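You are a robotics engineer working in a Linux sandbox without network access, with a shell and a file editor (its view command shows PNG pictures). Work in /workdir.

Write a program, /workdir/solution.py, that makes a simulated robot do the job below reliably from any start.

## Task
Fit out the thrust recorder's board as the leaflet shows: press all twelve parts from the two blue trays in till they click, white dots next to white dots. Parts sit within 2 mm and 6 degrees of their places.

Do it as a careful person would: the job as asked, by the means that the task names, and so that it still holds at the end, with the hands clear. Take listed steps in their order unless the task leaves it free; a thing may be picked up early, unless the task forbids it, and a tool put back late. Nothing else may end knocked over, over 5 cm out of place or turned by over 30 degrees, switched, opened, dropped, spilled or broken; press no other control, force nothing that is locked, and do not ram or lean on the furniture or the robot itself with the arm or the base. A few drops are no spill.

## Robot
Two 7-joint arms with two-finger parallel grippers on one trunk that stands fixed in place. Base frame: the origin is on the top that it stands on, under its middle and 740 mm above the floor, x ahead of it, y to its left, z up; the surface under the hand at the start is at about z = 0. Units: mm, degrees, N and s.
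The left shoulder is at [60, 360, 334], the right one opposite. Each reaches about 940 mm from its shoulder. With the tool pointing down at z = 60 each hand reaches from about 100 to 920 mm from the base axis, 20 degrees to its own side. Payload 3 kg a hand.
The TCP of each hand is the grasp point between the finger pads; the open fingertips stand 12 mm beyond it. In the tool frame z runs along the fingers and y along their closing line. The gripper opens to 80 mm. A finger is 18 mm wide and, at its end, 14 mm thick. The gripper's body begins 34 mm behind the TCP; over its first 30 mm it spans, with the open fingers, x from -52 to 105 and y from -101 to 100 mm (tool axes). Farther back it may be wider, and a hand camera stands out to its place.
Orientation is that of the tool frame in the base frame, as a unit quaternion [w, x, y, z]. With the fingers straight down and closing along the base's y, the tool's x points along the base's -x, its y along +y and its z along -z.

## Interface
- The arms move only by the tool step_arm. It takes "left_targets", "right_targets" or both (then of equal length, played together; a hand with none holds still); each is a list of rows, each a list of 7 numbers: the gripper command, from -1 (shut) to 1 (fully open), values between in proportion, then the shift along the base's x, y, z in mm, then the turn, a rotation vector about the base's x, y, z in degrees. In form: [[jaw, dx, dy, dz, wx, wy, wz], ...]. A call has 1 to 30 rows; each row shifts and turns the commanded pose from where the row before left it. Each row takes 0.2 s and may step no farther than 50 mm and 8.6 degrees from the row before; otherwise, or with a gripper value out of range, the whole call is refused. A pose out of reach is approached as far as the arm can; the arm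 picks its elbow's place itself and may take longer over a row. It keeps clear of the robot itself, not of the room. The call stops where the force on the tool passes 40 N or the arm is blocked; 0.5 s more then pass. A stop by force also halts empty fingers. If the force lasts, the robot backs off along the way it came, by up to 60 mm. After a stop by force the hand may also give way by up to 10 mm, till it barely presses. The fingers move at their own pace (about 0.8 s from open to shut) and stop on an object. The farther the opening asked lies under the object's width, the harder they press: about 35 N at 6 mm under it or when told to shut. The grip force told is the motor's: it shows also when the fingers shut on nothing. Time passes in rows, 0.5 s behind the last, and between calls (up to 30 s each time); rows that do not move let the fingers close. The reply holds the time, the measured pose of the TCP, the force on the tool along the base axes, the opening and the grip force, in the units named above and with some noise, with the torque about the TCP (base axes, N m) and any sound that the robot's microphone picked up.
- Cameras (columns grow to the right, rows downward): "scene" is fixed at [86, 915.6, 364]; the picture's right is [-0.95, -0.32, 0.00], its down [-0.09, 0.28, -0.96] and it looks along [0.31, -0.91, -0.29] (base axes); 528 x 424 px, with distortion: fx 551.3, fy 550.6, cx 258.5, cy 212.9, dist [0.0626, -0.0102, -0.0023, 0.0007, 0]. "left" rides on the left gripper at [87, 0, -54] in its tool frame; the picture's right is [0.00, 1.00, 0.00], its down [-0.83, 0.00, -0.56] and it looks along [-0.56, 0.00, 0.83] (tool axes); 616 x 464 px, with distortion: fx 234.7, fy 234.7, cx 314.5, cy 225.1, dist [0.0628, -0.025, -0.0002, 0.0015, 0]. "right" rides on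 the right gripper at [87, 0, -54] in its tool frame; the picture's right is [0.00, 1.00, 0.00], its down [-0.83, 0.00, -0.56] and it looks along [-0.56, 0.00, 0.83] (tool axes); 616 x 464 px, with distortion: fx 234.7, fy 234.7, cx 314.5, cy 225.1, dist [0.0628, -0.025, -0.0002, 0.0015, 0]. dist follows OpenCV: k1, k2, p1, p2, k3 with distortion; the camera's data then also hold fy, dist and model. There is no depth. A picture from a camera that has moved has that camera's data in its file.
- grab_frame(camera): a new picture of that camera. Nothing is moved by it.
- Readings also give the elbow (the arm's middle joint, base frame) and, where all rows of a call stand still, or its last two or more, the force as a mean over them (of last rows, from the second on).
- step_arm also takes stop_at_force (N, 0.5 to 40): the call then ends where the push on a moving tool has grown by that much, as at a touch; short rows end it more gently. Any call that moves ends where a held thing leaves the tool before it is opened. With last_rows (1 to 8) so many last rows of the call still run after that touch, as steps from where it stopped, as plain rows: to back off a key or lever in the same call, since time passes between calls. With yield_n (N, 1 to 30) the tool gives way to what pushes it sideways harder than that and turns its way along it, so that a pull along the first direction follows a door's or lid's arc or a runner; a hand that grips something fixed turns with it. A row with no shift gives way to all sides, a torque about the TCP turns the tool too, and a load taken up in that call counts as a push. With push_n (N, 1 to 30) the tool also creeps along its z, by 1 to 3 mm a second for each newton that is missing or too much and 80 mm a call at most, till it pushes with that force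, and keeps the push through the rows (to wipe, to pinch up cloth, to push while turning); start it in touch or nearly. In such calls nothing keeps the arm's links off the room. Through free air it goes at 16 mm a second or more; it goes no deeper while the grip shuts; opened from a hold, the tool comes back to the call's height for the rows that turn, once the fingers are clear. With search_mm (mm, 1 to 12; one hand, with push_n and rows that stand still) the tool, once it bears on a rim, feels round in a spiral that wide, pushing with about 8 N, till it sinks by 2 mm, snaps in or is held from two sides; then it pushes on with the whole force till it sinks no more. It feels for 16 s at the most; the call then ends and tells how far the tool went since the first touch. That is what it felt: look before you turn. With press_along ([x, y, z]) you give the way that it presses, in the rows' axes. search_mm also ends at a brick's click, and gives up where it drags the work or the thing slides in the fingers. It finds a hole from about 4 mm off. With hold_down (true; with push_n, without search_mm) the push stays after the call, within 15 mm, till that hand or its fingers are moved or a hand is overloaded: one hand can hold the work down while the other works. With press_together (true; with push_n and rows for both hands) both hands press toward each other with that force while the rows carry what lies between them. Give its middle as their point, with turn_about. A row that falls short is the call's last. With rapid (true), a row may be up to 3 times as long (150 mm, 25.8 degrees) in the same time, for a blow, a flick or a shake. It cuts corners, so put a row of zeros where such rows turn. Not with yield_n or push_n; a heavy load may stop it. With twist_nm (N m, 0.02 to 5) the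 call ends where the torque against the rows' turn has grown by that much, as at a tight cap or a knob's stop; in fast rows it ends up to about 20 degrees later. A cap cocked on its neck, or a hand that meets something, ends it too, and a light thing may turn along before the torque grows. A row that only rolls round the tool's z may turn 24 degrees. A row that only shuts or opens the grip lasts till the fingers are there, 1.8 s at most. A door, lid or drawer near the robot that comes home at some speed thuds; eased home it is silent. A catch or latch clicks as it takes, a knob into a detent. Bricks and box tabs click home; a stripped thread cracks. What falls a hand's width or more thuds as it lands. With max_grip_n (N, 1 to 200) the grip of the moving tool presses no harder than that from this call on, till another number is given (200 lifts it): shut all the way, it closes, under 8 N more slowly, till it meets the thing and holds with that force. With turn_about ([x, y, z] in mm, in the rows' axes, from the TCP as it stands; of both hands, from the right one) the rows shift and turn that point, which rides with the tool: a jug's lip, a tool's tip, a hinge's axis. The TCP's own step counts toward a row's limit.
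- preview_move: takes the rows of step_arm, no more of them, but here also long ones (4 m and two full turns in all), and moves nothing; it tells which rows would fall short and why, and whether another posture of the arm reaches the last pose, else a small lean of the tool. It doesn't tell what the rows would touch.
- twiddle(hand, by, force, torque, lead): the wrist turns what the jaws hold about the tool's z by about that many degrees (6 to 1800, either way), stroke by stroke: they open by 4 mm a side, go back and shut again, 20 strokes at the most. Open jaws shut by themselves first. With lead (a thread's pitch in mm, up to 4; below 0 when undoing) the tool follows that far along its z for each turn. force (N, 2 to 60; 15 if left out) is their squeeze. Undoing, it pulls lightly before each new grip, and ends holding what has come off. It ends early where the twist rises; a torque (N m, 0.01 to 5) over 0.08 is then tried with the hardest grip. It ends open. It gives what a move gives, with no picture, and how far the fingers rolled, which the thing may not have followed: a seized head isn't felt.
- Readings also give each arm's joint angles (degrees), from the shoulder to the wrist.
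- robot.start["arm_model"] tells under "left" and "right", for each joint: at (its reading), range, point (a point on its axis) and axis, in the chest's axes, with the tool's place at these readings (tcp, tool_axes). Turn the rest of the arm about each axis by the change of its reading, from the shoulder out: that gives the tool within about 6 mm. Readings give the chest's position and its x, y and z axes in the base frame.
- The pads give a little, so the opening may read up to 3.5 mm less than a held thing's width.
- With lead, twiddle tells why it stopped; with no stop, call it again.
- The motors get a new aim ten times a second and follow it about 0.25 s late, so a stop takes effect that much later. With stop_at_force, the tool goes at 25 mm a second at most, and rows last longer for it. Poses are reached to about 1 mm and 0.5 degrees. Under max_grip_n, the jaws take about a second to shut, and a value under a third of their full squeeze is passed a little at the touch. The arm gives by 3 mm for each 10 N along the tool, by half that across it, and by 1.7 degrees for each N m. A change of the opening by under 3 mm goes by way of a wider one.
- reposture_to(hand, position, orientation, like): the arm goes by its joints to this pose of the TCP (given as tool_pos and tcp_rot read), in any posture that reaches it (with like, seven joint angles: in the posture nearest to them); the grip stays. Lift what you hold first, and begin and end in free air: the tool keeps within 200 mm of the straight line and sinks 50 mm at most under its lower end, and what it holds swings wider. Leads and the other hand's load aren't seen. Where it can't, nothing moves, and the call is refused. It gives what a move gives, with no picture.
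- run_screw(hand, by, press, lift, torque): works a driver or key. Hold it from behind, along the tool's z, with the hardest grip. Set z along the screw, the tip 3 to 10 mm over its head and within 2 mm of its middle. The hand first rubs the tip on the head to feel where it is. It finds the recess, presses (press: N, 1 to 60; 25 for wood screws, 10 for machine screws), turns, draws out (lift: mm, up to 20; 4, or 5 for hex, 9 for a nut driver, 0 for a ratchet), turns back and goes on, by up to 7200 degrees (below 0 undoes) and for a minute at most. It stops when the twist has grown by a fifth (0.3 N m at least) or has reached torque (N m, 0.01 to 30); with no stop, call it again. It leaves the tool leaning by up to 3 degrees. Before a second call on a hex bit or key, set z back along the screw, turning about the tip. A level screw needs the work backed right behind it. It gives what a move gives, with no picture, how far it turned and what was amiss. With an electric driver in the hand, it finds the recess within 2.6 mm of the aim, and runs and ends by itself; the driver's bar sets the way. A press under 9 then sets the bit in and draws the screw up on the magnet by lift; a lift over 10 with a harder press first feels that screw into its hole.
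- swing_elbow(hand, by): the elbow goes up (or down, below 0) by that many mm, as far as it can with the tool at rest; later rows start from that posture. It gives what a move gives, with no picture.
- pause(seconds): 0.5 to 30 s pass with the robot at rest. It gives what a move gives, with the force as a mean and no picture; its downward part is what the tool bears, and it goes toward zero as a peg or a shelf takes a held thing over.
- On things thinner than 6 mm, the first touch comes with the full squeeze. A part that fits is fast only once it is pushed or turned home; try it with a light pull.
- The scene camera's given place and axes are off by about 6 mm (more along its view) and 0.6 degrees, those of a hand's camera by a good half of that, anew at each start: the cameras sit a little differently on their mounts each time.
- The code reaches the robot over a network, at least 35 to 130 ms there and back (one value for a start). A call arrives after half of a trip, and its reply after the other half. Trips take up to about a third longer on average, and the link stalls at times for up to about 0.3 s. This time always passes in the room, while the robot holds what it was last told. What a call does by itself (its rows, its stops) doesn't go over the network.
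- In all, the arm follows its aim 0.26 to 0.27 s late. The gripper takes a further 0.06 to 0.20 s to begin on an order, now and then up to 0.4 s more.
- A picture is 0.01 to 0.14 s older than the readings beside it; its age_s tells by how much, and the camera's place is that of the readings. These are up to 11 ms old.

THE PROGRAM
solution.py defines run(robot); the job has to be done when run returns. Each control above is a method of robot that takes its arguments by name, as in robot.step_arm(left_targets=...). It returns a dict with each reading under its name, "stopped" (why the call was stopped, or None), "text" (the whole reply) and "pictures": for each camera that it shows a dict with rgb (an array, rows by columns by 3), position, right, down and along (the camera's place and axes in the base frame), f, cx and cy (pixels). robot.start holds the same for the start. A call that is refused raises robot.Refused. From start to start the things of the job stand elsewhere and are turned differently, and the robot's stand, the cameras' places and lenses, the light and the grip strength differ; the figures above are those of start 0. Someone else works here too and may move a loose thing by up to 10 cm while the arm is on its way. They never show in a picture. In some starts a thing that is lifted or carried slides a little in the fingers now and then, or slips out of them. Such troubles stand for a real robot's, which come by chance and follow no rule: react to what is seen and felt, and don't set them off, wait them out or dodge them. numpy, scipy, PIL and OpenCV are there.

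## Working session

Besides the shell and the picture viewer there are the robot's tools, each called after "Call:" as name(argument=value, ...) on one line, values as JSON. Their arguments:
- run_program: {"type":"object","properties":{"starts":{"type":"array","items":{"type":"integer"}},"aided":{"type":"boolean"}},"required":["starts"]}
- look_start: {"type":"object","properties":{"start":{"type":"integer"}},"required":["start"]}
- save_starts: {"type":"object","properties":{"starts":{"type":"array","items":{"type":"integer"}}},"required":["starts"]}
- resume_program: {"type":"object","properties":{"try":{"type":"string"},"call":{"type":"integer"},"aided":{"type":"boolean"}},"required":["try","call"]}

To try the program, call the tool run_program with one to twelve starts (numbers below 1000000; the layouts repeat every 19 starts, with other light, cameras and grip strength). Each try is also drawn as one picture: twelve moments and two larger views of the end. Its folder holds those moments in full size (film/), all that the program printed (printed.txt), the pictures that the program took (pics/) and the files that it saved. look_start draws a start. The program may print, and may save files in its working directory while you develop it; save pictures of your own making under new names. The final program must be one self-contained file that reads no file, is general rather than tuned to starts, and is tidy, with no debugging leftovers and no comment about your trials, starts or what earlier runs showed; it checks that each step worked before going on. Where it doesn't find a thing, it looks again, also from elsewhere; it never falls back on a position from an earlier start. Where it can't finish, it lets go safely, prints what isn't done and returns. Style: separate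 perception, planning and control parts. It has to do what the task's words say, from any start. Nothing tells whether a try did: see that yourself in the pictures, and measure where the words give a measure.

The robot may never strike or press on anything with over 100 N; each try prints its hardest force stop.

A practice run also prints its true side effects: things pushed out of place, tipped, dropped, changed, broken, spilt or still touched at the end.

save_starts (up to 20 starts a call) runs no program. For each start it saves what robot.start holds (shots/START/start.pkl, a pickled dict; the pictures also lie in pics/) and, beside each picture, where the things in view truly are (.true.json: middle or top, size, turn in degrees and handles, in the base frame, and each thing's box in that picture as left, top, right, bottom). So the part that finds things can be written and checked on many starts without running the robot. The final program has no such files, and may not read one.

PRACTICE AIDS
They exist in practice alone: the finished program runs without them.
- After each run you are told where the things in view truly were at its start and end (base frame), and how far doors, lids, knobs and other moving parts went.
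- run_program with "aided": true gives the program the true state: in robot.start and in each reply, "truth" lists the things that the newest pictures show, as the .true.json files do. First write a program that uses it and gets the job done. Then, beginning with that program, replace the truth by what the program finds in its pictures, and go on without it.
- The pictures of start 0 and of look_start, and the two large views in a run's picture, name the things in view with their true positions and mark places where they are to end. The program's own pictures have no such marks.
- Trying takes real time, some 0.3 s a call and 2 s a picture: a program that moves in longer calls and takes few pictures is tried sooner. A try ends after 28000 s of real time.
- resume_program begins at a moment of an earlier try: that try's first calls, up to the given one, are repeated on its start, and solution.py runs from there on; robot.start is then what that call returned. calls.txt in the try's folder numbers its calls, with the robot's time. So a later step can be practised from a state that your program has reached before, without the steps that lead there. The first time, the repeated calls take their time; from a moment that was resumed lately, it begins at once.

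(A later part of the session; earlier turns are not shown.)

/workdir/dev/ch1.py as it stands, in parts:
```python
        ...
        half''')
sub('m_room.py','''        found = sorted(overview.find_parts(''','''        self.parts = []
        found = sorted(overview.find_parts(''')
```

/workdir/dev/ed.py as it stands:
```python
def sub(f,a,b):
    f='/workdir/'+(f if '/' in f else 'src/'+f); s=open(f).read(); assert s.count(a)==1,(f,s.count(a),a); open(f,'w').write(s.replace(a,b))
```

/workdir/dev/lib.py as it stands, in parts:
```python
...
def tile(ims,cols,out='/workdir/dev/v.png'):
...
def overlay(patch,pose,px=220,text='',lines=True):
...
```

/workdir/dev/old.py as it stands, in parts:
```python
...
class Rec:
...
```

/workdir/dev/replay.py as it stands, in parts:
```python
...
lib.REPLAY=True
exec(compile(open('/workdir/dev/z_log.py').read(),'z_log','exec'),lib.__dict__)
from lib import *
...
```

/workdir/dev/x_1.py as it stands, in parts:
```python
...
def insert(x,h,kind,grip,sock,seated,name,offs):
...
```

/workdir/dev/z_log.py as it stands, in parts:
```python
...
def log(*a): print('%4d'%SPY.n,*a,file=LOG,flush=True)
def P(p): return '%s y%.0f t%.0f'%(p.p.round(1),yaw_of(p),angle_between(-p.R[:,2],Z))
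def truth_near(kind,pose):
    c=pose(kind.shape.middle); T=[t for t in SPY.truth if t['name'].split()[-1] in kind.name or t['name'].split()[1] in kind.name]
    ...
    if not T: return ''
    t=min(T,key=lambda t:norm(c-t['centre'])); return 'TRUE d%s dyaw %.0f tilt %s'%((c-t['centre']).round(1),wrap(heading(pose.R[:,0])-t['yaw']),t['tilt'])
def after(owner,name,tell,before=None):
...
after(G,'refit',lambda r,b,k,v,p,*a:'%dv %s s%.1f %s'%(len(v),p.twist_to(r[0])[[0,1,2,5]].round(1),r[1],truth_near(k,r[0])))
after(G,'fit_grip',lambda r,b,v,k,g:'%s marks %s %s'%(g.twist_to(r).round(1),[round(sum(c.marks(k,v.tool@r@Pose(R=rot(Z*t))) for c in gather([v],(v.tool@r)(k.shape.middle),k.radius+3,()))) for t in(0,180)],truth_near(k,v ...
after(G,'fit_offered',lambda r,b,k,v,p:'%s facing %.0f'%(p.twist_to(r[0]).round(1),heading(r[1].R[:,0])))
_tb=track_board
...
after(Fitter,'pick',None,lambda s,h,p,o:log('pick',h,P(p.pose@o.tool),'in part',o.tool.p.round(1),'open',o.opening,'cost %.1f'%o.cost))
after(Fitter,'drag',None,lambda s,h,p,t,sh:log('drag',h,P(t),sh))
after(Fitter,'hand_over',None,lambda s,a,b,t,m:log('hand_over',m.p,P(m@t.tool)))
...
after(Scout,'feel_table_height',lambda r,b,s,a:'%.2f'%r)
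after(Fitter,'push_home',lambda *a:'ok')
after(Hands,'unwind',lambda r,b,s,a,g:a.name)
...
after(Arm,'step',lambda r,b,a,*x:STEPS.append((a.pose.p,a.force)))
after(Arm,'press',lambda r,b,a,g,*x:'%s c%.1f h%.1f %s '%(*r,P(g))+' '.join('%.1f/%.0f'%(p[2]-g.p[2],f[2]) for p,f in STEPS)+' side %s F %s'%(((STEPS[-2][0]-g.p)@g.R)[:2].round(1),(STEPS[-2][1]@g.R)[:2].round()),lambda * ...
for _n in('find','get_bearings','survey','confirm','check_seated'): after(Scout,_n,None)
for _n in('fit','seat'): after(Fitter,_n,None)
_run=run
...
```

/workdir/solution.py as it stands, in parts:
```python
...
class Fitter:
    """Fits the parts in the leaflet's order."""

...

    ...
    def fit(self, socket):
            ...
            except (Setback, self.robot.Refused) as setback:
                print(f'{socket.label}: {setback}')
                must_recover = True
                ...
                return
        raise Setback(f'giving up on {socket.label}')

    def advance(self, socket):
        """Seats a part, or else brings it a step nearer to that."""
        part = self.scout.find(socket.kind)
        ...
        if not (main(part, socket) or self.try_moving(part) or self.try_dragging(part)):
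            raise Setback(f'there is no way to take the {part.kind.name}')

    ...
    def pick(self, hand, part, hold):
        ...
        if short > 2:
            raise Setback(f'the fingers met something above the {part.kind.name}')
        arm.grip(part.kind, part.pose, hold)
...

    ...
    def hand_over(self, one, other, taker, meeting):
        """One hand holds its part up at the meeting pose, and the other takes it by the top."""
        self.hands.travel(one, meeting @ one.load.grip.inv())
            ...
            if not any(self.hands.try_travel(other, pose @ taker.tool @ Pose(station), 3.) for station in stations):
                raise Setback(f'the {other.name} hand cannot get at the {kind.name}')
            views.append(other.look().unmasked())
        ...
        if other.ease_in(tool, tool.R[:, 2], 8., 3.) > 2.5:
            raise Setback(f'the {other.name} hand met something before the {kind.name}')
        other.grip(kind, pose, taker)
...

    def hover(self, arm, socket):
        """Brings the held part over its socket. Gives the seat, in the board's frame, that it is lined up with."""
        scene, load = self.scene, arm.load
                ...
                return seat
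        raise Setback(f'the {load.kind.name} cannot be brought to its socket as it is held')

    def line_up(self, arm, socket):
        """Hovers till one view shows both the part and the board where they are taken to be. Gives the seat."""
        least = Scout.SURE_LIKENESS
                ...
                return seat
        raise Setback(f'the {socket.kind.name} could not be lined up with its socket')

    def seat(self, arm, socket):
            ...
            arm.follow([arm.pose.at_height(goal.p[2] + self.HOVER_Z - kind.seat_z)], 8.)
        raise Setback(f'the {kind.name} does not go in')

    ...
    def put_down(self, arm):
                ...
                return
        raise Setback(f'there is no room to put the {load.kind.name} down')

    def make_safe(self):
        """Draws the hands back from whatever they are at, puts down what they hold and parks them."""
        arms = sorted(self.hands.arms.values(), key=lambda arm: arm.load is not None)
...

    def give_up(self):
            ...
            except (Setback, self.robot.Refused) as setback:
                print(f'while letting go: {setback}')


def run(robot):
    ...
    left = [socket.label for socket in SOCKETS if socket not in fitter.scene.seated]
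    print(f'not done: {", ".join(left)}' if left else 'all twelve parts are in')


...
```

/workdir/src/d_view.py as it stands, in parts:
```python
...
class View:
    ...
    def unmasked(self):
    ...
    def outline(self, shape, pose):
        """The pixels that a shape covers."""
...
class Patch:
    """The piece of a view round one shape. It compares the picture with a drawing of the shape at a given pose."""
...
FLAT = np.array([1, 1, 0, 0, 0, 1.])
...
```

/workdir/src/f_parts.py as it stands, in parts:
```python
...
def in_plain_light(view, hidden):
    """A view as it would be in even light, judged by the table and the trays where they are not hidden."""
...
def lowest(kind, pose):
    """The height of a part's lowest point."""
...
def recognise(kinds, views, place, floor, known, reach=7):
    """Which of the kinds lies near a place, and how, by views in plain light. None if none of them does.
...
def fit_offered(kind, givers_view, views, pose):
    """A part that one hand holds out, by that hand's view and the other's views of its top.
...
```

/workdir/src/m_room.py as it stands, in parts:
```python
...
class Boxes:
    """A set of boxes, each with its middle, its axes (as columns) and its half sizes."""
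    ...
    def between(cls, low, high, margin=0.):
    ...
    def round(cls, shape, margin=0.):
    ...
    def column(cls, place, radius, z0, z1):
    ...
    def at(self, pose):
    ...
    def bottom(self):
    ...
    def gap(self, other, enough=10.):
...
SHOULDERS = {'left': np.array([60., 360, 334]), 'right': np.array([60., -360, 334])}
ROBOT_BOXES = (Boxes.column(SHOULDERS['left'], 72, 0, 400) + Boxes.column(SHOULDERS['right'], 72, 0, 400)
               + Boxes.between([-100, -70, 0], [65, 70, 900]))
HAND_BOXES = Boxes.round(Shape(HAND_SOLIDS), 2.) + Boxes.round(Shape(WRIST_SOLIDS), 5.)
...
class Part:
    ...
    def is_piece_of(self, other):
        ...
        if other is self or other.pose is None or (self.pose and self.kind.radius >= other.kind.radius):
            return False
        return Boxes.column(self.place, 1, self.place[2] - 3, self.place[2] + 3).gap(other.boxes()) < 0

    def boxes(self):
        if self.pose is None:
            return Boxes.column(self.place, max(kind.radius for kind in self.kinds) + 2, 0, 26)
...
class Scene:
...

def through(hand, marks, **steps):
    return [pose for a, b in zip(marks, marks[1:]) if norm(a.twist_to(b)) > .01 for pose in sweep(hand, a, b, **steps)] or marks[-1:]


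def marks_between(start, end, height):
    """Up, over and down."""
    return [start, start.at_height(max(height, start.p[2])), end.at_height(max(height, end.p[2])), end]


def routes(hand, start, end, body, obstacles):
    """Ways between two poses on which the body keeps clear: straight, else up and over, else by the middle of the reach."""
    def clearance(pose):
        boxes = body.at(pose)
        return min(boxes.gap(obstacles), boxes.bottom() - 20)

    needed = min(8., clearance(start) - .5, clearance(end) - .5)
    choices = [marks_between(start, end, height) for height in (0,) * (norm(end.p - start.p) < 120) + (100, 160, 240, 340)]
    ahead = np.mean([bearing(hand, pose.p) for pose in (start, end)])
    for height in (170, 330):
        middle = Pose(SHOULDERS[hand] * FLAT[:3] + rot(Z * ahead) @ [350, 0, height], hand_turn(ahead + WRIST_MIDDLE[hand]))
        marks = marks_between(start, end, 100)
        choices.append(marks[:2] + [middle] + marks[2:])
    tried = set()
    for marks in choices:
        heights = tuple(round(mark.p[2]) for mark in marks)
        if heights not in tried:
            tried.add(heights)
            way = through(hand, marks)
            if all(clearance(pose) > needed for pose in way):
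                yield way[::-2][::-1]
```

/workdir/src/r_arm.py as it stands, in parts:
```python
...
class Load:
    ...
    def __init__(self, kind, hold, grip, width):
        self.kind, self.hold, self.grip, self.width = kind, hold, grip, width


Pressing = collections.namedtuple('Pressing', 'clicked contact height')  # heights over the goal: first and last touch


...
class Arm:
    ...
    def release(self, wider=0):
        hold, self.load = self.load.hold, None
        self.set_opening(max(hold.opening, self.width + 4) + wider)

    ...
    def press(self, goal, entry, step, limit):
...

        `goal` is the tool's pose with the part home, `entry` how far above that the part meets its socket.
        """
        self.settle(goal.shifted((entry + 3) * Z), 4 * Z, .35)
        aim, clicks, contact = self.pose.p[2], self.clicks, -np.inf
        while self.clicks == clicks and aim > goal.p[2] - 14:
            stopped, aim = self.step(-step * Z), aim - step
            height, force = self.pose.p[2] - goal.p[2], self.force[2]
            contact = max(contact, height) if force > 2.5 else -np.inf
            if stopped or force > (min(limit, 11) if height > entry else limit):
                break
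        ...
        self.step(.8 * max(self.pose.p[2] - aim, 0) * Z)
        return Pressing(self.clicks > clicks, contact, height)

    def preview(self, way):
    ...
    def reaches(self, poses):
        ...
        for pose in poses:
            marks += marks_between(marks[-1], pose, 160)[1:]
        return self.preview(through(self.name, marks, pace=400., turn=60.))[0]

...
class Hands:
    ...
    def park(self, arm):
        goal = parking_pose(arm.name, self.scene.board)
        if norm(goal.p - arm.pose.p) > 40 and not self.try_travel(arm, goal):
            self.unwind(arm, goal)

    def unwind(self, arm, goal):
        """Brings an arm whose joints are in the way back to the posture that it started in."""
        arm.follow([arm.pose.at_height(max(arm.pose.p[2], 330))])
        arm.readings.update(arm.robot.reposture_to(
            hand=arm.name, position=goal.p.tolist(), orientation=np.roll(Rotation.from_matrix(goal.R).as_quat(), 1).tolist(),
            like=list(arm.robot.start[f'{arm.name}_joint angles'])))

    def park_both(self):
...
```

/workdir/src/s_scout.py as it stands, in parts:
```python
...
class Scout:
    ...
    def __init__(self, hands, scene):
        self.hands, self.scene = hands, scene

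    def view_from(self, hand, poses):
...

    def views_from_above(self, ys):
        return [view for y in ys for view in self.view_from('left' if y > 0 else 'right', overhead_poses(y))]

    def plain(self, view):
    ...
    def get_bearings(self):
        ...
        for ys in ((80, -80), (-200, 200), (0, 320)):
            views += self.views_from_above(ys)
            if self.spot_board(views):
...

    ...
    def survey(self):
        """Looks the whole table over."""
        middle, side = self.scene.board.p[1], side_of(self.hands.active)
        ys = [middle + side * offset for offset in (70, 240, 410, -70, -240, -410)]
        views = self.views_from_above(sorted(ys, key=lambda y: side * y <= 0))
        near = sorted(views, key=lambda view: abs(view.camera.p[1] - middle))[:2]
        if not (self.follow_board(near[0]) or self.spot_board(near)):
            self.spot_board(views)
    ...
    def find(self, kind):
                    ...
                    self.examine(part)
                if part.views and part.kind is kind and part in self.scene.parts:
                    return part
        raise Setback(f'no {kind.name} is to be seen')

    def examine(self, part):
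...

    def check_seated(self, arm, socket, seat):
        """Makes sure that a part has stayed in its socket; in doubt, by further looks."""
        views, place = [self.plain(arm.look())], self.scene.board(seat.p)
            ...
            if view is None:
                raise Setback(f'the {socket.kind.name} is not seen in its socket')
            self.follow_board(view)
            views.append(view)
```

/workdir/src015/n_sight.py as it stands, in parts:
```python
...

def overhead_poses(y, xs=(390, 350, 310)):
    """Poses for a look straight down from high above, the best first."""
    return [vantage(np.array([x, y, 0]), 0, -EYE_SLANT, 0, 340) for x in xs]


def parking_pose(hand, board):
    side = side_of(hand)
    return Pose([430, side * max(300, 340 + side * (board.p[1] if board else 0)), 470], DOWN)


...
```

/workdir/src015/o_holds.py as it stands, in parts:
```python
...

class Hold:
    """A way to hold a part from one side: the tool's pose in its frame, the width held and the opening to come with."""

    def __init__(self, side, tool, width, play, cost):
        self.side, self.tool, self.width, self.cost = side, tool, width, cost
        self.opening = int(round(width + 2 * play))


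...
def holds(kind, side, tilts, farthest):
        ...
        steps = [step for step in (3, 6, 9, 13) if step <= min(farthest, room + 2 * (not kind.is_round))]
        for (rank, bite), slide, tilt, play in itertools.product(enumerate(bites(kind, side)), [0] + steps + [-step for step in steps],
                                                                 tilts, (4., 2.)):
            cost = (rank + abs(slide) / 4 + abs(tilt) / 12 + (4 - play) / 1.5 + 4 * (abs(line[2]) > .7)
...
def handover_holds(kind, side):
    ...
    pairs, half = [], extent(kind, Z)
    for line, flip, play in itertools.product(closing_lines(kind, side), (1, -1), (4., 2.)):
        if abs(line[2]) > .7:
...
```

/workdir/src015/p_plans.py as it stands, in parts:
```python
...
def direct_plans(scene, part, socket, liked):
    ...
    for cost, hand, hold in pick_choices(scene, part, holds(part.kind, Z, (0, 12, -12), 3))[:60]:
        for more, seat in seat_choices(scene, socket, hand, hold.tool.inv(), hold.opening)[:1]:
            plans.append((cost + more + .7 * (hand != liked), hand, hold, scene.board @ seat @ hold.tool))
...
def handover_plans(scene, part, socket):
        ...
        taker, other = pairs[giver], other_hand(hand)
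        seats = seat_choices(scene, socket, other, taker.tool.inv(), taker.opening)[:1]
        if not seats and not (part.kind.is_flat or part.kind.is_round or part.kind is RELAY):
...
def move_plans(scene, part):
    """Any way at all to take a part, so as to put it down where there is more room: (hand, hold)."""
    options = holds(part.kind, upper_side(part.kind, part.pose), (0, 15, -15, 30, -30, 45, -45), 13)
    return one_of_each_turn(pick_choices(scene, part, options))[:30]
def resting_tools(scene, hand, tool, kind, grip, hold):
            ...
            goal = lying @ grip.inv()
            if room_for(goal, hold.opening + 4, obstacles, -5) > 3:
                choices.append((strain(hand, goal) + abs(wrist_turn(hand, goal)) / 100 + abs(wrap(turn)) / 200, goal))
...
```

View /workdir/dev/v.png

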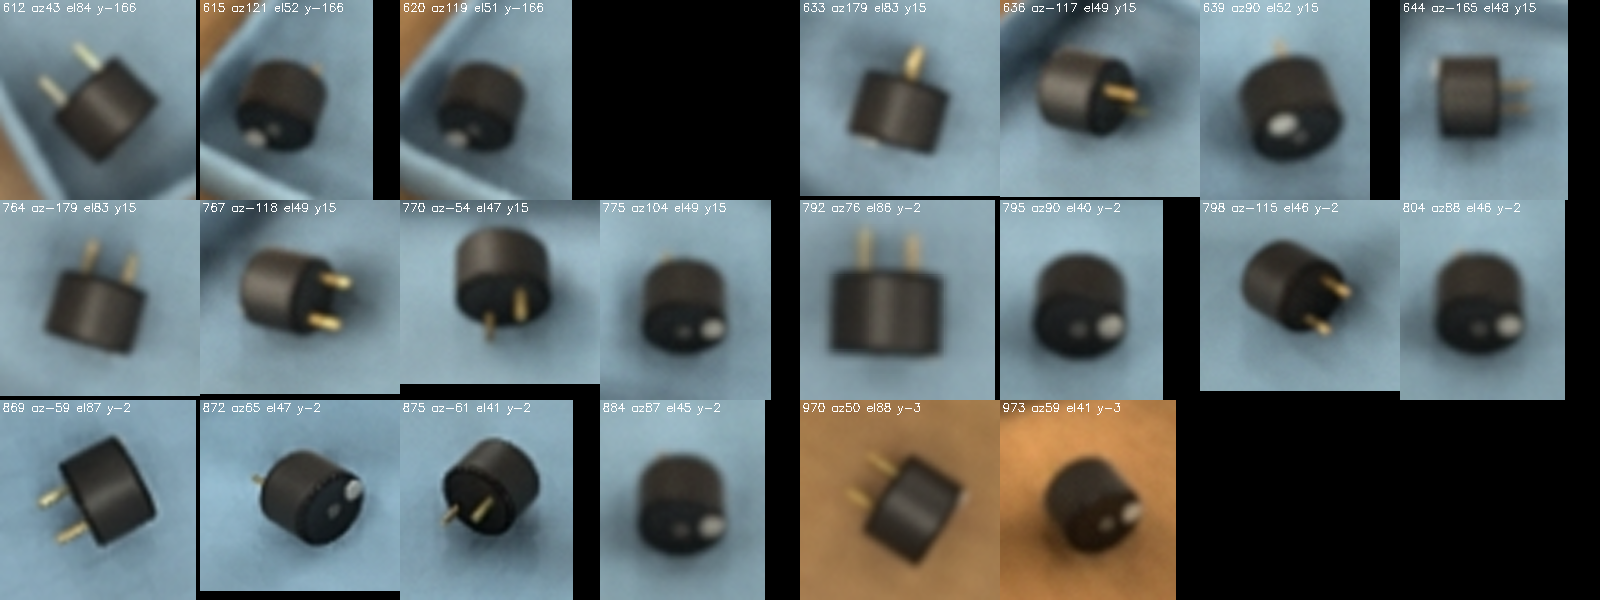

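```bash
cd /workdir/dev && cat > ch2.py <<'EOF'
from ed import sub
# ---- planning
sub('m_room.py','''ROBOT_BOXES = (Boxes.column(SHOULDERS['left'], 72, 0, 400) + Boxes.column(SHOULDERS['right'], 72, 0, 400)
               + Boxes.between([-100, -70, 0], [65, 70, 900]))''','''ROBOT_BOXES = (Boxes.column(SHOULDERS['left'], 58, 0, 400) + Boxes.column(SHOULDERS['right'], 58, 0, 400)
               + Boxes.between([-100, -50, 0], [50, 50, 900]))''')
s=open('/workdir/src/m_room.py').read()
s=s[:s.index('def through(')]+'''def through(hand, marks, **steps):
    legs = [(start, end) for start, end in zip(marks, marks[1:]) if norm(start.twist_to(end)) > .01]
    return [pose for start, end in legs for pose in sweep(hand, start, end, **steps)] or marks[-1:]


def raised(hand, pose, height, keep_off=True):
    """A pose lifted to a height, and on the way up moved out so that the wrist keeps well off both shoulders."""
    if pose.p[2] >= height:
        return pose
    for name, shoulder in SHOULDERS.items():
        out = (pose.p - 200 * pose.R[:, 2] - shoulder) * FLAT[:3]
        pose = pose.shifted(unit(out) * max(0, (330 if name == hand else 240) - norm(out)) * keep_off)
    return pose.at_height(height)


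def marks_between(hand, start, end, height, keep_off=True):
    """Up, over and down."""
    return [start, raised(hand, start, height, keep_off), raised(hand, end, height, keep_off), end]


def routes(hand, start, end, body, obstacles):
    """Ways between two poses on which the body keeps clear: straight, up and over, or by the middle of the reach."""
    def clearance(pose):
        boxes = body.at(pose)
        return min(boxes.gap(obstacles), boxes.bottom() - 20)

    needed = min(8., clearance(start) - .5, clearance(end) - .5)
    rises = [(0, False)] * (norm(end.p - start.p) < 120) + [(100, True), (160, True), (100, False), (240, True), (340, True)]
    choices = [marks_between(hand, start, end, *rise) for rise in rises]
    ahead = np.mean([bearing(hand, pose.p) for pose in (start, end)])
    for height in (170, 330):
        place = SHOULDERS[hand] * FLAT[:3] + rot(Z * ahead) @ [350, 0, height]
        marks = marks_between(hand, start, end, 100)
        choices.append(marks[:2] + [Pose(place, hand_turn(ahead + WRIST_MIDDLE[hand]))] + marks[2:])
    for marks in {tuple(np.round([mark.p for mark in marks]).flat): marks for marks in choices}.values():
        way = through(hand, marks)
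        if all(clearance(pose) > needed for pose in way):
            yield way[::-2][::-1]
'''
open('/workdir/src/m_room.py','w').write(s)
sub('n_sight.py','''def overhead_poses(y, xs=(390, 350, 310)):
    """Poses for a look straight down from high above, the best first."""
    return [vantage(np.array([x, y, 0]), 0, -EYE_SLANT, 0, 340) for x in xs]


def parking_pose(hand, board):
    side = side_of(hand)
    return Pose([430, side * max(300, 340 + side * (board.p[1] if board else 0)), 470], DOWN)
''','''def overhead_poses(y, x=390.):
    """Poses for a look straight down from high above, the best first."""
    return [vantage(np.array([x - back, y, 0]), 0, -EYE_SLANT, 0, 340) for back in (0, 40, 80)]


def survey_places(middle, count):
    """The places (y, x) to survey the table from: a row across it and two near the robot; not the same each time."""
    shift = (0, 35, -35)[count % 3]
    row = [(middle + offset + shift, 390 - abs(shift)) for offset in (-410, -240, -70, 70, 240, 410)]
    return row + [(y + shift / 2, 240.) for y in (-150, 150)]


def parking_poses(hand):
    """Where a hand waits, high up at its own side; the best first."""
    return [Pose([x, 380 * side_of(hand), z], DOWN) for x, z in ((350, 660), (400, 570), (430, 470))]
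''')
sub('o_holds.py','''        self.opening = int(round(width + 2 * play))
''','''        self.opening, self.letting_go = int(round(width + 2 * play)), int(round(width + 4))
''')
sub('o_holds.py','''    """A way to hold a part from one side: the tool's pose in its frame, the width held and the opening to come with."""''',
'''    """A way to hold a part from one side: the tool's pose in its frame, the width held, the openings before and after."""''')
sub('o_holds.py','''        for (rank, bite), slide, tilt, play in itertools.product(enumerate(bites(kind, side)), [0] + steps + [-step for step in steps],
                                                                 tilts, (4., 2.)):''','''        slides = [0] + steps + [-step for step in steps]
        for (rank, bite), slide, tilt, play in itertools.product(enumerate(bites(kind, side)), slides, tilts, PLAYS):''')
sub('o_holds.py','(1, -1), (4., 2.)):','(1, -1), PLAYS):')
sub('o_holds.py','''class Hold:''','''PLAYS = (4., 3., 2.)  # how much room each finger may be given as it comes down beside a part


class Hold:''')
sub('p_plans.py','seat_choices(scene, socket, hand, hold.tool.inv(), hold.opening)','seat_choices(scene, socket, hand, hold.tool.inv(), hold.letting_go)')
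sub('p_plans.py','taker.tool.inv(), taker.opening)','taker.tool.inv(), taker.letting_go)')
sub('p_plans.py','(0, 15, -15, 30, -30, 45, -45), 13)','(0, 12, -12, 22, -22, 33, -33, 45, -45, 56, -56), 13)')
sub('p_plans.py','room_for(goal, hold.opening + 4, obstacles, -5)','room_for(goal, hold.letting_go + 6, obstacles, -5)')
# ---- arm
sub('r_arm.py','''        self.kind, self.hold, self.grip, self.width = kind, hold, grip, width


Pressing = collections.namedtuple('Pressing', 'clicked contact height')  # heights over the goal: first and last touch
''','''        self.kind, self.hold, self.grip, self.width = kind, hold, grip, width
        self.origins = []  # the tool's pose where the part lay, if this hand has picked it up
''')
sub('r_arm.py','self.set_opening(max(hold.opening, self.width + 4) + wider)','self.set_opening(max(hold.letting_go, self.width + 4) + wider)')
sub('r_arm.py','''        `goal` is the tool's pose with the part home, `entry` how far above that the part meets its socket.
''','''        `goal` is the tool's pose with the part home, `entry` how far above that the part meets its socket. Tells
        whether it clicked and how far above the goal the tool ended.
''')
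sub('r_arm.py','aim, clicks, contact = self.pose.p[2], self.clicks, -np.inf','aim, clicks = self.pose.p[2], self.clicks')
sub('r_arm.py','''            height, force = self.pose.p[2] - goal.p[2], self.force[2]
            contact = max(contact, height) if force > 2.5 else -np.inf
            if stopped or force > (min(limit, 11) if height > entry else limit):''','''            if stopped or self.force[2] > (min(limit, 11) if self.pose.p[2] > goal.p[2] + entry else limit):''')
sub('r_arm.py','''        return Pressing(self.clicks > clicks, contact, height)
''','''        return self.clicks > clicks, height

    def is_held_down(self):
        """Pulls up lightly, and tells whether the held part resists."""
        self.step(3.5 * Z, 3)
        resists = self.force[2] < -4
        if resists:
            self.step(-3 * Z)
        return resists
''')
sub('r_arm.py','marks += marks_between(marks[-1], pose, 160)[1:]','marks += marks_between(self.name, marks[-1], pose, 160)[1:]')
sub('r_arm.py','''        goal = parking_pose(arm.name, self.scene.board)
        if norm(goal.p - arm.pose.p) > 40 and not self.try_travel(arm, goal):
            self.unwind(arm, goal)
''','''        goals = parking_poses(arm.name)
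        if min(norm(goal.p - arm.pose.p) for goal in goals) > 40 and not any(self.try_travel(arm, goal) for goal in goals):
            self.unwind(arm, goals[-1])
''')
sub('r_arm.py','''        arm.follow([arm.pose.at_height(max(arm.pose.p[2], 330))])
        arm.readings.update(arm.robot.reposture_to(
            hand=arm.name, position=goal.p.tolist(), orientation=np.roll(Rotation.from_matrix(goal.R).as_quat(), 1).tolist(),
            like=list(arm.robot.start[f'{arm.name}_joint angles'])))
''','''        for height in (150, 330):
            arm.play(rows_along(arm.pose, [raised(arm.name, arm.pose, height)], arm.jaw) + arm.still(1))
        if arm.pose.p[2] < 140:
            raise Setback(f'the {arm.name} arm cannot rise')
        turn = np.roll(Rotation.from_matrix(goal.R).as_quat(), 1).tolist()
        arm.readings.update(arm.robot.reposture_to(hand=arm.name, position=goal.p.tolist(), orientation=turn,
                                                   like=list(arm.robot.start[f'{arm.name}_joint angles'])))
''')
# ---- scout
sub('s_scout.py','''        self.hands, self.scene = hands, scene
''','''        self.hands, self.scene, self.surveys = hands, scene, 0
''')
sub('s_scout.py','''    def views_from_above(self, ys):
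        return [view for y in ys for view in self.view_from('left' if y > 0 else 'right', overhead_poses(y))]
''','''    def views_from_above(self, places):
        """Views from above places (y, x): first by the hand that is at work, then by the other; each from the middle out."""
        side = side_of(self.hands.active)
        return [view for y, x in sorted(places, key=lambda place: (side * place[0] <= 0, abs(place[0])))
                for view in self.view_from('left' if y > 0 else 'right', overhead_poses(y, x))]
''')
sub('s_scout.py','views += self.views_from_above(ys)','views += self.views_from_above([(y, 390) for y in ys])')
sub('s_scout.py','''        middle, side = self.scene.board.p[1], side_of(self.hands.active)
        ys = [middle + side * offset for offset in (70, 240, 410, -70, -240, -410)]
        views = self.views_from_above(sorted(ys, key=lambda y: side * y <= 0))
        near = sorted(views, key=lambda view: abs(view.camera.p[1] - middle))[:2]
''','''        views = self.views_from_above(survey_places(self.scene.board.p[1], self.surveys))
        self.surveys += 1
        if len(views) < 3:
            raise Setback('the table cannot be surveyed')
        near = sorted(views, key=lambda view: norm(view.camera.p - self.scene.board.p))[:2]
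''')
sub('s_scout.py','''                if part.views and part.kind is kind and part in self.scene.parts:
                    return part
        raise Setback(f'no {kind.name} is to be seen')
''','''                if part.views and part.kind is kind:
                    self.examine_round(part)
                    if part in self.scene.parts:
                        return part
        raise Setback(f'no {kind.name} is to be seen')

    def examine_round(self, part):
        """Looks closely at whatever lies so near a part that the fingers could meet it."""
        for other in list(self.scene.parts):
            if other in self.scene.parts and other.pose is None and other.is_likely and other.boxes().gap(part.boxes(), 30) < 25:
                self.examine(other)
''')
sub('s_scout.py','''    def check_seated(self, arm, socket, seat):
        """Makes sure that a part has stayed in its socket; in doubt, by further looks."""''','''    def sees_seated(self, arm, socket, seat):
        """Looks whether a part is in its socket; in doubt, from further sides."""''')
sub('s_scout.py','''                raise Setback(f'the {socket.kind.name} is not seen in its socket')
            self.follow_board(view)
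            views.append(view)
''','''                return False
            self.follow_board(view)
            views.append(view)
        return True
''')
EOF
python3 ch2.py
cat > /workdir/src/t_job.py <<'EOF'


# ======================================================================================================================
# Control: the job
# ======================================================================================================================

# For each kind: how high over its seat it meets the socket, the step to press by and the most force. Under the knob
# there is a push button, so it gets the lightest touch.
PRESSES = {kind: (SHAFT_Z - kind.seat_z, .8, 6.) if kind is KNOB else (PIN_LENGTH, 1.2, 19.) for kind in KINDS}


class Fitter:
    """Fits the parts in the leaflet's order."""

    ATTEMPTS = 14
    HOVER_Z = 46.
    AIM_OFFSETS = ((0, 0), (0, 0), (0, 0), (1.5, 0), (-1.5, 0), (0, 1.2), (0, -1.2))

    def __init__(self, robot):
        self.robot, self.scene = robot, Scene()
        self.hands = Hands(robot, self.scene)
        self.scout = Scout(self.hands, self.scene)
        self.failed_tools = []

    def work(self):
        self.hands.rise()
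        self.scout.get_bearings()
        self.scout.survey()
        for socket in SOCKETS:
            self.fit(socket)
        self.hands.park_both()

    def fit(self, socket):
        must_recover = False
        for _ in range(self.ATTEMPTS):
            try:
                if must_recover:
                    self.make_safe()
                    self.scout.survey()
                    must_recover = False
                self.advance(socket)
            except (Setback, self.robot.Refused) as setback:
                print(f'{socket.label}: {setback}')
                must_recover = True
            if socket in self.scene.seated:
                return
        raise Setback(f'giving up on {socket.label}')

    def advance(self, socket):
        """Seats a part, or else brings it a step nearer to that."""
        part = self.scout.find(socket.kind)
        is_upright = upper_side(part.kind, part.pose)[2] > .7
        main = self.try_directly if is_upright else self.try_by_handover
        for _ in range(2):
            if main(part, socket) or self.try_moving(part) or self.try_dragging(part):
                return
            self.failed_tools.clear()
            self.hands.park_both()
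        raise Setback(f'there is no way to take the {part.kind.name}')

    def can_reach(self, hand, tool, *later):
        """Whether a hand has not yet failed at a pose, can get there, and on from there to the later poses."""
        gaps = [tool.twist_to(other) for name, other in self.failed_tools if name == hand]
        return (all(norm(gap[:3]) > 2.5 or norm(gap[3:]) > 10 for gap in gaps)
                and self.hands.engage(hand).reaches([tool, *later]))

    def get_above(self, hand, tool, opening):
        """Takes a hand, open so far, to just short of a pose; tells whether there was a way."""
        arm = self.hands.engage(hand)
        arm.set_opening(opening)
        self.failed_tools.append((hand, tool))
        return self.hands.try_travel(arm, approach(tool)[1])

    def try_directly(self, part, socket):
        for hand, hold, end in direct_plans(self.scene, part, socket, self.hands.active):
            tool = part.pose @ hold.tool
            if self.can_reach(hand, tool, end) and self.get_above(hand, tool, hold.opening):
                self.seat(self.pick(hand, part, hold), socket)
                return True
        return False

    def try_by_handover(self, part, socket):
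        for hand, giver, taker, meeting, ends in handover_plans(self.scene, part, socket):
            other, tool = self.hands.arms[other_hand(hand)], part.pose @ giver.tool
            if (self.can_reach(hand, tool, meeting @ giver.tool) and other.reaches([meeting @ taker.tool] + ends)
                    and self.get_above(hand, tool, giver.opening)):
                self.hand_over(self.pick(hand, part, giver), other, taker, meeting)
                if seat_choices(self.scene, socket, other.name, other.load.grip, taker.letting_go):
                    self.seat(other, socket)
                else:
                    self.put_down(other)
                return True
        return False

    def try_moving(self, part):
        for hand, hold in move_plans(self.scene, part):
            tool = part.pose @ hold.tool
            rests = itertools.islice(resting_tools(self.scene, hand, tool, part.kind, hold.tool.inv(), hold), 0, 8, 2)
            if (self.can_reach(hand, tool) and any(self.can_reach(hand, tool, rest) for rest in rests)
                    and self.get_above(hand, tool, hold.opening)):
                self.put_down(self.pick(hand, part, hold))
                return True
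        return False

    def try_dragging(self, part):
        for hand, tool, shift in drag_plans(self.scene, part):
            if self.can_reach(hand, tool) and self.get_above(hand, tool, 0):
                self.drag(self.hands.arms[hand], part, part.pose.inv() @ tool, shift)
                self.scout.survey()
                return True
        return False

    def pick(self, hand, part, hold):
        """Takes the part that the hand is above. If a finger lands on something, it comes in a little to one side."""
        arm = self.hands.arms[hand]
        for aside in (0, 1.3, -1.3):
            self.scout.confirm(part, arm)
            if arm.ease_in(part.pose @ hold.tool @ Pose(aside * Y), -Z, 12., 5.) < 2:
                arm.grip(part.kind, part.pose, hold)
                arm.load.origins.append(arm.pose)
                self.scene.parts.remove(part)
                self.failed_tools.pop()
                arm.leave()
                return arm
            arm.follow(approach(part.pose @ hold.tool), 14., 2)
        raise Setback(f'the fingers met something above the {part.kind.name}')

    def drag(self, arm, part, touch, shift):
        """Sets the shut fingertips on the part that the hand is above, at a pose in its frame, and draws it along."""
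        self.scout.confirm(part, arm)
        arm.ease_in((part.pose @ touch).shifted(-3 * Z), -Z, 12., 3.)
        arm.step(-2 * Z)
        arm.feel(shift, 14.)
        arm.leave()

    def hand_over(self, one, other, taker, meeting):
        """One hand holds its part up at the meeting pose, and the other takes it by the top."""
        self.hands.travel(one, meeting @ one.load.grip.inv())
        givers_view = self.scout.check_grip(one).unmasked()
        kind, pose = one.load.kind, one.pose @ one.load.grip
        other.set_opening(taker.opening + 2)
        views = []
        for stations in HANDOVER_STATIONS:
            if not any(self.hands.try_travel(other, pose @ taker.tool @ Pose(station), 3.) for station in stations):
                raise Setback(f'the {other.name} hand cannot get at the {kind.name}')
            views.append(other.look().unmasked())
        pose, facing, dot = fit_offered(kind, givers_view, views[1:], pose)
        if dot < 0:
            raise Setback(f'the {kind.name} does not show its dot to the {other.name} hand')
        tool = pose @ taker.tool
        if other.ease_in(tool, tool.R[:, 2], 8., 3.) > 2.5:
            raise Setback(f'the {other.name} hand met something before the {kind.name}')
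        other.grip(kind, pose, taker)
        other.load.grip = other.load.grip @ facing
        one.release(8)
        one.follow([one.pose @ Pose(-70 * Z)], 15.)
        other.play(other.still(1))
        self.hands.engage(other.name)

    def hover(self, arm, socket):
        """Brings the held part over its socket. Gives the seat, in the board's frame, that it is lined up with."""
        scene, load = self.scene, arm.load
        for _, seat in seat_choices(scene, socket, arm.name, load.grip, load.hold.letting_go, arm.pose)[:6]:
            if self.hands.try_travel(arm, (scene.board @ seat).at_height(self.HOVER_Z) @ load.grip.inv()):
                return seat
        raise Setback(f'the {load.kind.name} cannot be brought to its socket as it is held')

    def line_up(self, arm, socket):
        """Hovers till one view shows both the part and the board where they are taken to be. Gives the seat."""
        least = Scout.SURE_LIKENESS
        for _ in range(5):
            seat = self.hover(arm, socket)
            planned = self.scene.board @ seat @ arm.load.grip.inv()
            if not self.scout.follow_board(self.scout.check_grip(arm), least):
                self.scout.spot_board(self.scout.view_from(arm.name, overhead_poses(self.scene.board.p[1])))
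                least = Scout.LEAST_LIKENESS
                continue
            change = planned.twist_to(self.scene.board @ seat @ arm.load.grip.inv())
            if norm(change[:3]) < 3 and norm(change[3:]) < 3:
                return seat
        raise Setback(f'the {socket.kind.name} could not be lined up with its socket')

    def seat(self, arm, socket):
        """Presses the held part home. If it misses, it is lined up anew, and later tried a little to one side."""
        kind = socket.kind
        for misses, (along, across) in enumerate(self.AIM_OFFSETS):
            if misses == 2:
                self.feel_grip_depth(arm)
            seat = self.line_up(arm, socket)
            goal = self.scene.board @ seat @ arm.load.grip.inv()
            clicked, _ = arm.press(goal.shifted(rot(Z * yaw_of(goal)) @ [along, across, 0]), *PRESSES[kind])
            if clicked or arm.is_held_down():
                arm.release()
                arm.leave()
                self.check_seated(arm, socket, seat, clicked)
                self.scene.seated.append(socket)
                return
            arm.follow([arm.pose.at_height(goal.p[2] + self.HOVER_Z - kind.seat_z)], 8.)
        raise Setback(f'the {kind.name} does not go in')

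    def check_seated(self, arm, socket, seat, clicked):
        """A part counts as home by two of three signs: it clicked, it is seen there, it is felt at the right height."""
        is_seen = self.scout.sees_seated(arm, socket, seat)
        if not (clicked and is_seen):
            clicked_now, height = self.push_home(arm, socket)
            if (clicked or clicked_now) + is_seen + (abs(height) < 1) < 2:
                raise Setback(f'the {socket.kind.name} has not stayed in its socket')

    def push_home(self, arm, socket):
        """Presses on the part in a socket with the shut fingertips. Tells whether it clicked and how high it stands."""
        kind = socket.kind
        arm.set_opening(0)
        for tool in pushing_tools(self.scene, socket, arm.name, kind.seat_z + kind.height_in_the_middle):
            if self.hands.try_travel(arm, approach(tool)[1]):
                outcome = arm.press(tool, *PRESSES[kind])
                arm.leave()
                return outcome
        return False, np.inf

    def touch_down(self, arm, last_resorts=()):
        """Lowers the held part till it touches the table or a tray, at a place with room round it."""
        self.hands.engage(arm.name)
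        load = arm.load
        goals = resting_tools(self.scene, arm.name, arm.pose, load.kind, load.grip, load.hold)
        for goal in itertools.chain(goals, last_resorts):
            if arm.reaches([goal]) and self.hands.try_travel(arm, approach(goal)[1]):
                self.scout.check_grip(arm)
                arm.follow(approach(goal)[:1], 15.)
                arm.feel(-24 * Z, 3.)
                return
        raise Setback(f'there is no room to put the {load.kind.name} down')

    def feel_grip_depth(self, arm):
        """Finds by a touch how deep the held part sits in the fingers, which the camera can hardly tell."""
        self.touch_down(arm)
        arm.play(arm.still(2))
        pose = arm.pose @ arm.load.grip
        air = lowest(arm.load.kind, pose) - self.scene.floor_at(pose.p)
        if abs(air) < 7:
            arm.load.grip = arm.pose.inv() @ pose.shifted(-air * Z)
        arm.leave()

    def put_down(self, arm):
        load = arm.load
        self.touch_down(arm, load.origins)
        self.scene.parts.insert(0, Part((load.kind,), (arm.pose @ load.grip)(load.kind.shape.middle)))
        arm.release(2)
        arm.leave()

    def make_safe(self):
        """Draws the hands back from whatever they are at, puts down what they hold and parks them."""
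        arms = sorted(self.hands.arms.values(), key=lambda arm: arm.load is not None)
        for arm, other in zip(arms, arms[::-1]):
            if arm.body.at(arm.pose).gap(other.body.at(other.pose), 40.) < 40:
                arm.follow([arm.pose @ Pose(-90 * Z)], 15.)
            elif arm.body.at(arm.pose).bottom() < self.HOVER_Z - 8:
                arm.leave()
        for arm in arms:
            if arm.load:
                self.put_down(arm)
        self.hands.park_both()

    def give_up(self):
        for _ in range(3):
            try:
                self.make_safe()
                return
            except (Setback, self.robot.Refused) as setback:
                print(f'while letting go: {setback}')


def run(robot):
    fitter = Fitter(robot)
    try:
        fitter.work()
    except (Setback, robot.Refused) as setback:
        print(setback)
        fitter.give_up()
    left = [socket.label for socket in SOCKETS if socket not in fitter.scene.seated]
    print(f'not done: {", ".join(left)}' if left else 'all twelve parts are in')
EOF
cat > ch3.py <<'EOF'
from ed import sub
f='dev/z_log.py'
sub(f,"def truth_near(kind,pose):","def truth_near(kind,pose,R=np.eye(3)):")
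sub(f,"((c-t['centre']).round(1),wrap","(((c-t['centre'])@R).round(1),wrap")
sub(f,"truth_near(k,v.tool@r)))","truth_near(k,v.tool@r,v.tool.R)))")
sub(f,"lambda r,b,k,v,p:'%s facing %.0f'%(p.twist_to(r[0]).round(1),heading(r[1].R[:,0])))","lambda r,b,k,o,v,p:'%s facing %.0f dot %.0f %s'%(p.twist_to(r[0]).round(1),heading(r[1].R[:,0]),r[2],truth_near(k,r[0])))")
sub(f,"after(Fitter,'drag',None,lambda s,h,p,t,sh:log('drag',h,P(t),sh))","after(Fitter,'drag',None,lambda s,a,p,t,sh:log('drag',a.name,P(p.pose@t),sh))")
sub(f,"after(Fitter,'push_home',lambda *a:'ok')","after(Fitter,'push_home',lambda r,*a:str(r))\nafter(Fitter,'feel_grip_depth',lambda r,b,s,a:str((a.load.grip.p-b).round(1)),lambda s,a:a.load.grip.p)\nafter(Arm,'is_held_down',lambda r,b,a:'%s %s'%(r,a.force))\nafter(Scout,'sees_seated',lambda r,*a:'' if r else 'NO')")
sub(f,"'%s c%.1f h%.1f %s '%(*r,P(g))","'%s h%.1f %s '%(*r,P(g))")
sub(f,"'confirm','check_seated'): after(Scout,_n,None)","'confirm'): after(Scout,_n,None)")
sub(f,"for _n in('fit','seat'): after(Fitter,_n,None)","""for _n in('fit','seat','check_seated'): after(Fitter,_n,None)
_fit=Fitter.fit; Fitter.ATTEMPTS=7
def _skip(s,k):
    try: _fit(s,k)
    except Setback: log('######## SKIPPING',k.label); s.give_up()
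Fitter.fit=_skip""")
EOF
python3 ch3.py; export OMP_NUM_THREADS=1; python3 t_o.py
```

```text
1 809 buzze g [-2.   3.7 -4.7] fit [-0.4  1.  -2. ] offered [-0.3  2.7 -2.5] [ 0.2  1.8 -0.3  1.3  3.2 -4. ] facing 38 marks 206 0.7s
1 893 buzze g [-1.   3.7 -3.7] fit [-0.3  2.1 -2.2] offered [-0.1  0.1 -1.3] [ 0.3 -1.5  1.4  5.   2.4 -3.3] facing 38 marks -71 0.7s
1 1119 buzze g [-5.   2.7 -4.7] fit [-2.2  0.3 -1.5] offered [-1.2  3.1 -2.5] [ 0.2  2.9 -0.8  2.1  3.2  5.3] facing 155 marks -35 0.7s
2 207 fuse g [-1.  -0.1  1.1] fit [-0.2  0.3  0.7] offered [-0.3 -0.1  0.7] [-0.1 -0.7 -0.3 -2.5  0.3 -0.7] facing 0 marks 0 0.3s
2 305 fuse g [-1.  -0.9 -1.9] fit [-0.   1.8  0.8] offered [-0.2  0.5  0.3] [-0.3 -1.1 -0.7  1.7  0.2 -0.5] facing 0 marks 0 0.3s
7 967 termi g [0. 1. 0.] fit [0.9 2.  1. ] offered [ 0.5 -0.1  0.7] [-0.3 -2.3 -0.2 -0.8  0.3  1.2] facing 0 marks 2111 0.3s
7 1065 termi g [-2.  0.  1.] fit [-0.4  0.3  1.3] offered [-0.4  0.1  1.1] [-0.  -0.3 -0.  -0.9  0.9  0.3] facing 0 marks 634 0.4s
7 1389 termi g [-1. -1.  0.] fit [-0.2 -0.5  0.4] offered [-0.4  0.5  0.6] [-0.1  0.9  0.3 -1.1  1.   1. ] facing 0 marks 606 0.4s
8 282 fuse g [ 0.  -0.9  0.1] fit [0.2 0.1 1.2] offered [-0.  -0.2  0.8] [-0.4 -0.1 -0.6  2.2  0.9 -1.2] facing 0 marks 0 0.3s
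```

View /workdir/dev/v.png

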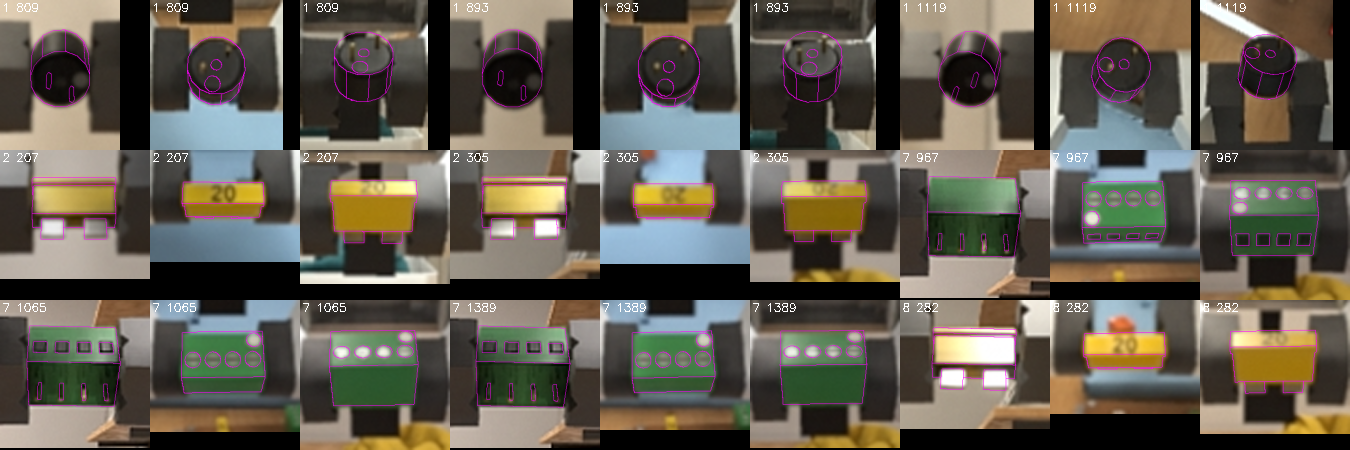

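```bash
cd /workdir/dev && export OMP_NUM_THREADS=1 && python3 -c "
from ed import sub
sub('t_job.py','if dot < 0:','if kind.key == 360 and dot < 250:')" && cat > t_p.py <<'EOF'
from old import *
r=Rec(1); ims=[]
for ns in ((612,),(612,615),(633,),(633,636),(633,636,639),(764,),(764,767),(764,767,770),(792,),(792,795),(792,795,798),(869,),(869,872),(869,872,875),(970,),(970,973)):
    V=[r.view(n) for n in ns]; t=[t for t in V[0].truth if 'buzzer' in t['name']][0]
    V=[in_plain_light(v,v.outline(BOARD_BASE,r.board[v.hand])) for v in V]
    t0=time.time(); f=recognise((KNOB,BUZZER),V,np.array(t['centre'])+[2,-2,0],4 if t['foot_top_z'][0]>2 else 0,[])
    print(ns,f.kind.name,(f.pose(f.kind.shape.middle)-t['centre']).round(1),'axis %.0f'%heading(f.pose.R[:,2]),f.pose.R[2].round(1),'s%.1f m%.2f'%(f.strength,f.margin),'%.0fs'%(time.time()-t0))
    ims+=[overlay(Patch(w,f.kind.shape,f.pose,10),f.pose,140,str(ns)) for w in V[-1:]]
tile(ims,8)
EOF
python3 t_p.py
```

```text
(612,) buzzer [ 0.2 -0.3  0.7] axis 106 [ 0.3  0.9 -0. ] s5.9 m0.00 3s
(612, 615) buzzer [ 0.1 -0.4 -0.2] axis 105 [ 0.  1. -0.] s5.5 m0.09 6s
(633,) buzzer [-0.6 -1.1  1.3] axis 103 [-0.2 -1.  -0. ] s5.2 m0.04 2s
(633, 636) buzzer [-0.5 -0.9  1.1] axis 103 [ 0.8 -0.6 -0. ] s4.4 m0.01 6s
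(633, 636, 639) buzzer [-0.4 -0.6  0.3] axis 104 [-0.9  0.3 -0. ] s4.4 m0.00 9s
(764,) buzzer [-0.7 -0.5  5.9] axis 105 [ 0.5 -0.9 -0. ] s5.2 m0.05 3s
(764, 767) buzzer [-0.  -0.4  0.4] axis 104 [ 0.  1. -0.] s4.8 m0.08 7s
(764, 767, 770) buzzer [ 0.1 -0.4  0.5] axis 105 [ 0.3 -0.9 -0. ] s4.8 m0.10 10s
(792,) buzzer [ 0.8 -1.  -3.1] axis 88 [-0.3  0.9  0. ] s5.7 m0.07 2s
(792, 795) buzzer [ 0.2 -0.8 -0.5] axis 87 [ 0.5 -0.9 -0. ] s5.0 m0.04 5s
(792, 795, 798) buzzer [ 0.2 -0.5  0. ] axis 87 [ 0.6 -0.8 -0. ] s5.0 m0.06 9s
(869,) buzzer [-0.3 -0.4  3.1] axis 88 [ 0.5 -0.9  0. ] s4.7 m0.04 3s
(869, 872) buzzer [-0.2 -0.3  0.2] axis 88 [ 0.6 -0.8  0. ] s4.7 m0.05 6s
(869, 872, 875) buzzer [-0.3 -0.2  0.4] axis 87 [ 0.5 -0.9 -0. ] s4.8 m0.05 10s
(970,) buzzer [ 0.  -0.4  0.8] axis 88 [ 0.3  0.9 -0. ] s3.3 m0.06 3sTraceback (most recent call last):
  File "/workdir/dev/t_p.py", line 7, in <module>
    print(ns,f.kind.name,(f.pose(f.kind.shape.middle)-t['centre']).round(1),'axis %.0f'%heading(f.pose.R[:,2]),f.pose.R[2].round(1),'s%.1f m%.2f'%(f.strength,f.margin),'%.0fs'%(time.time()-t0))
             ^^^^^^
AttributeError: 'NoneType' object has no attribute 'kind'
```

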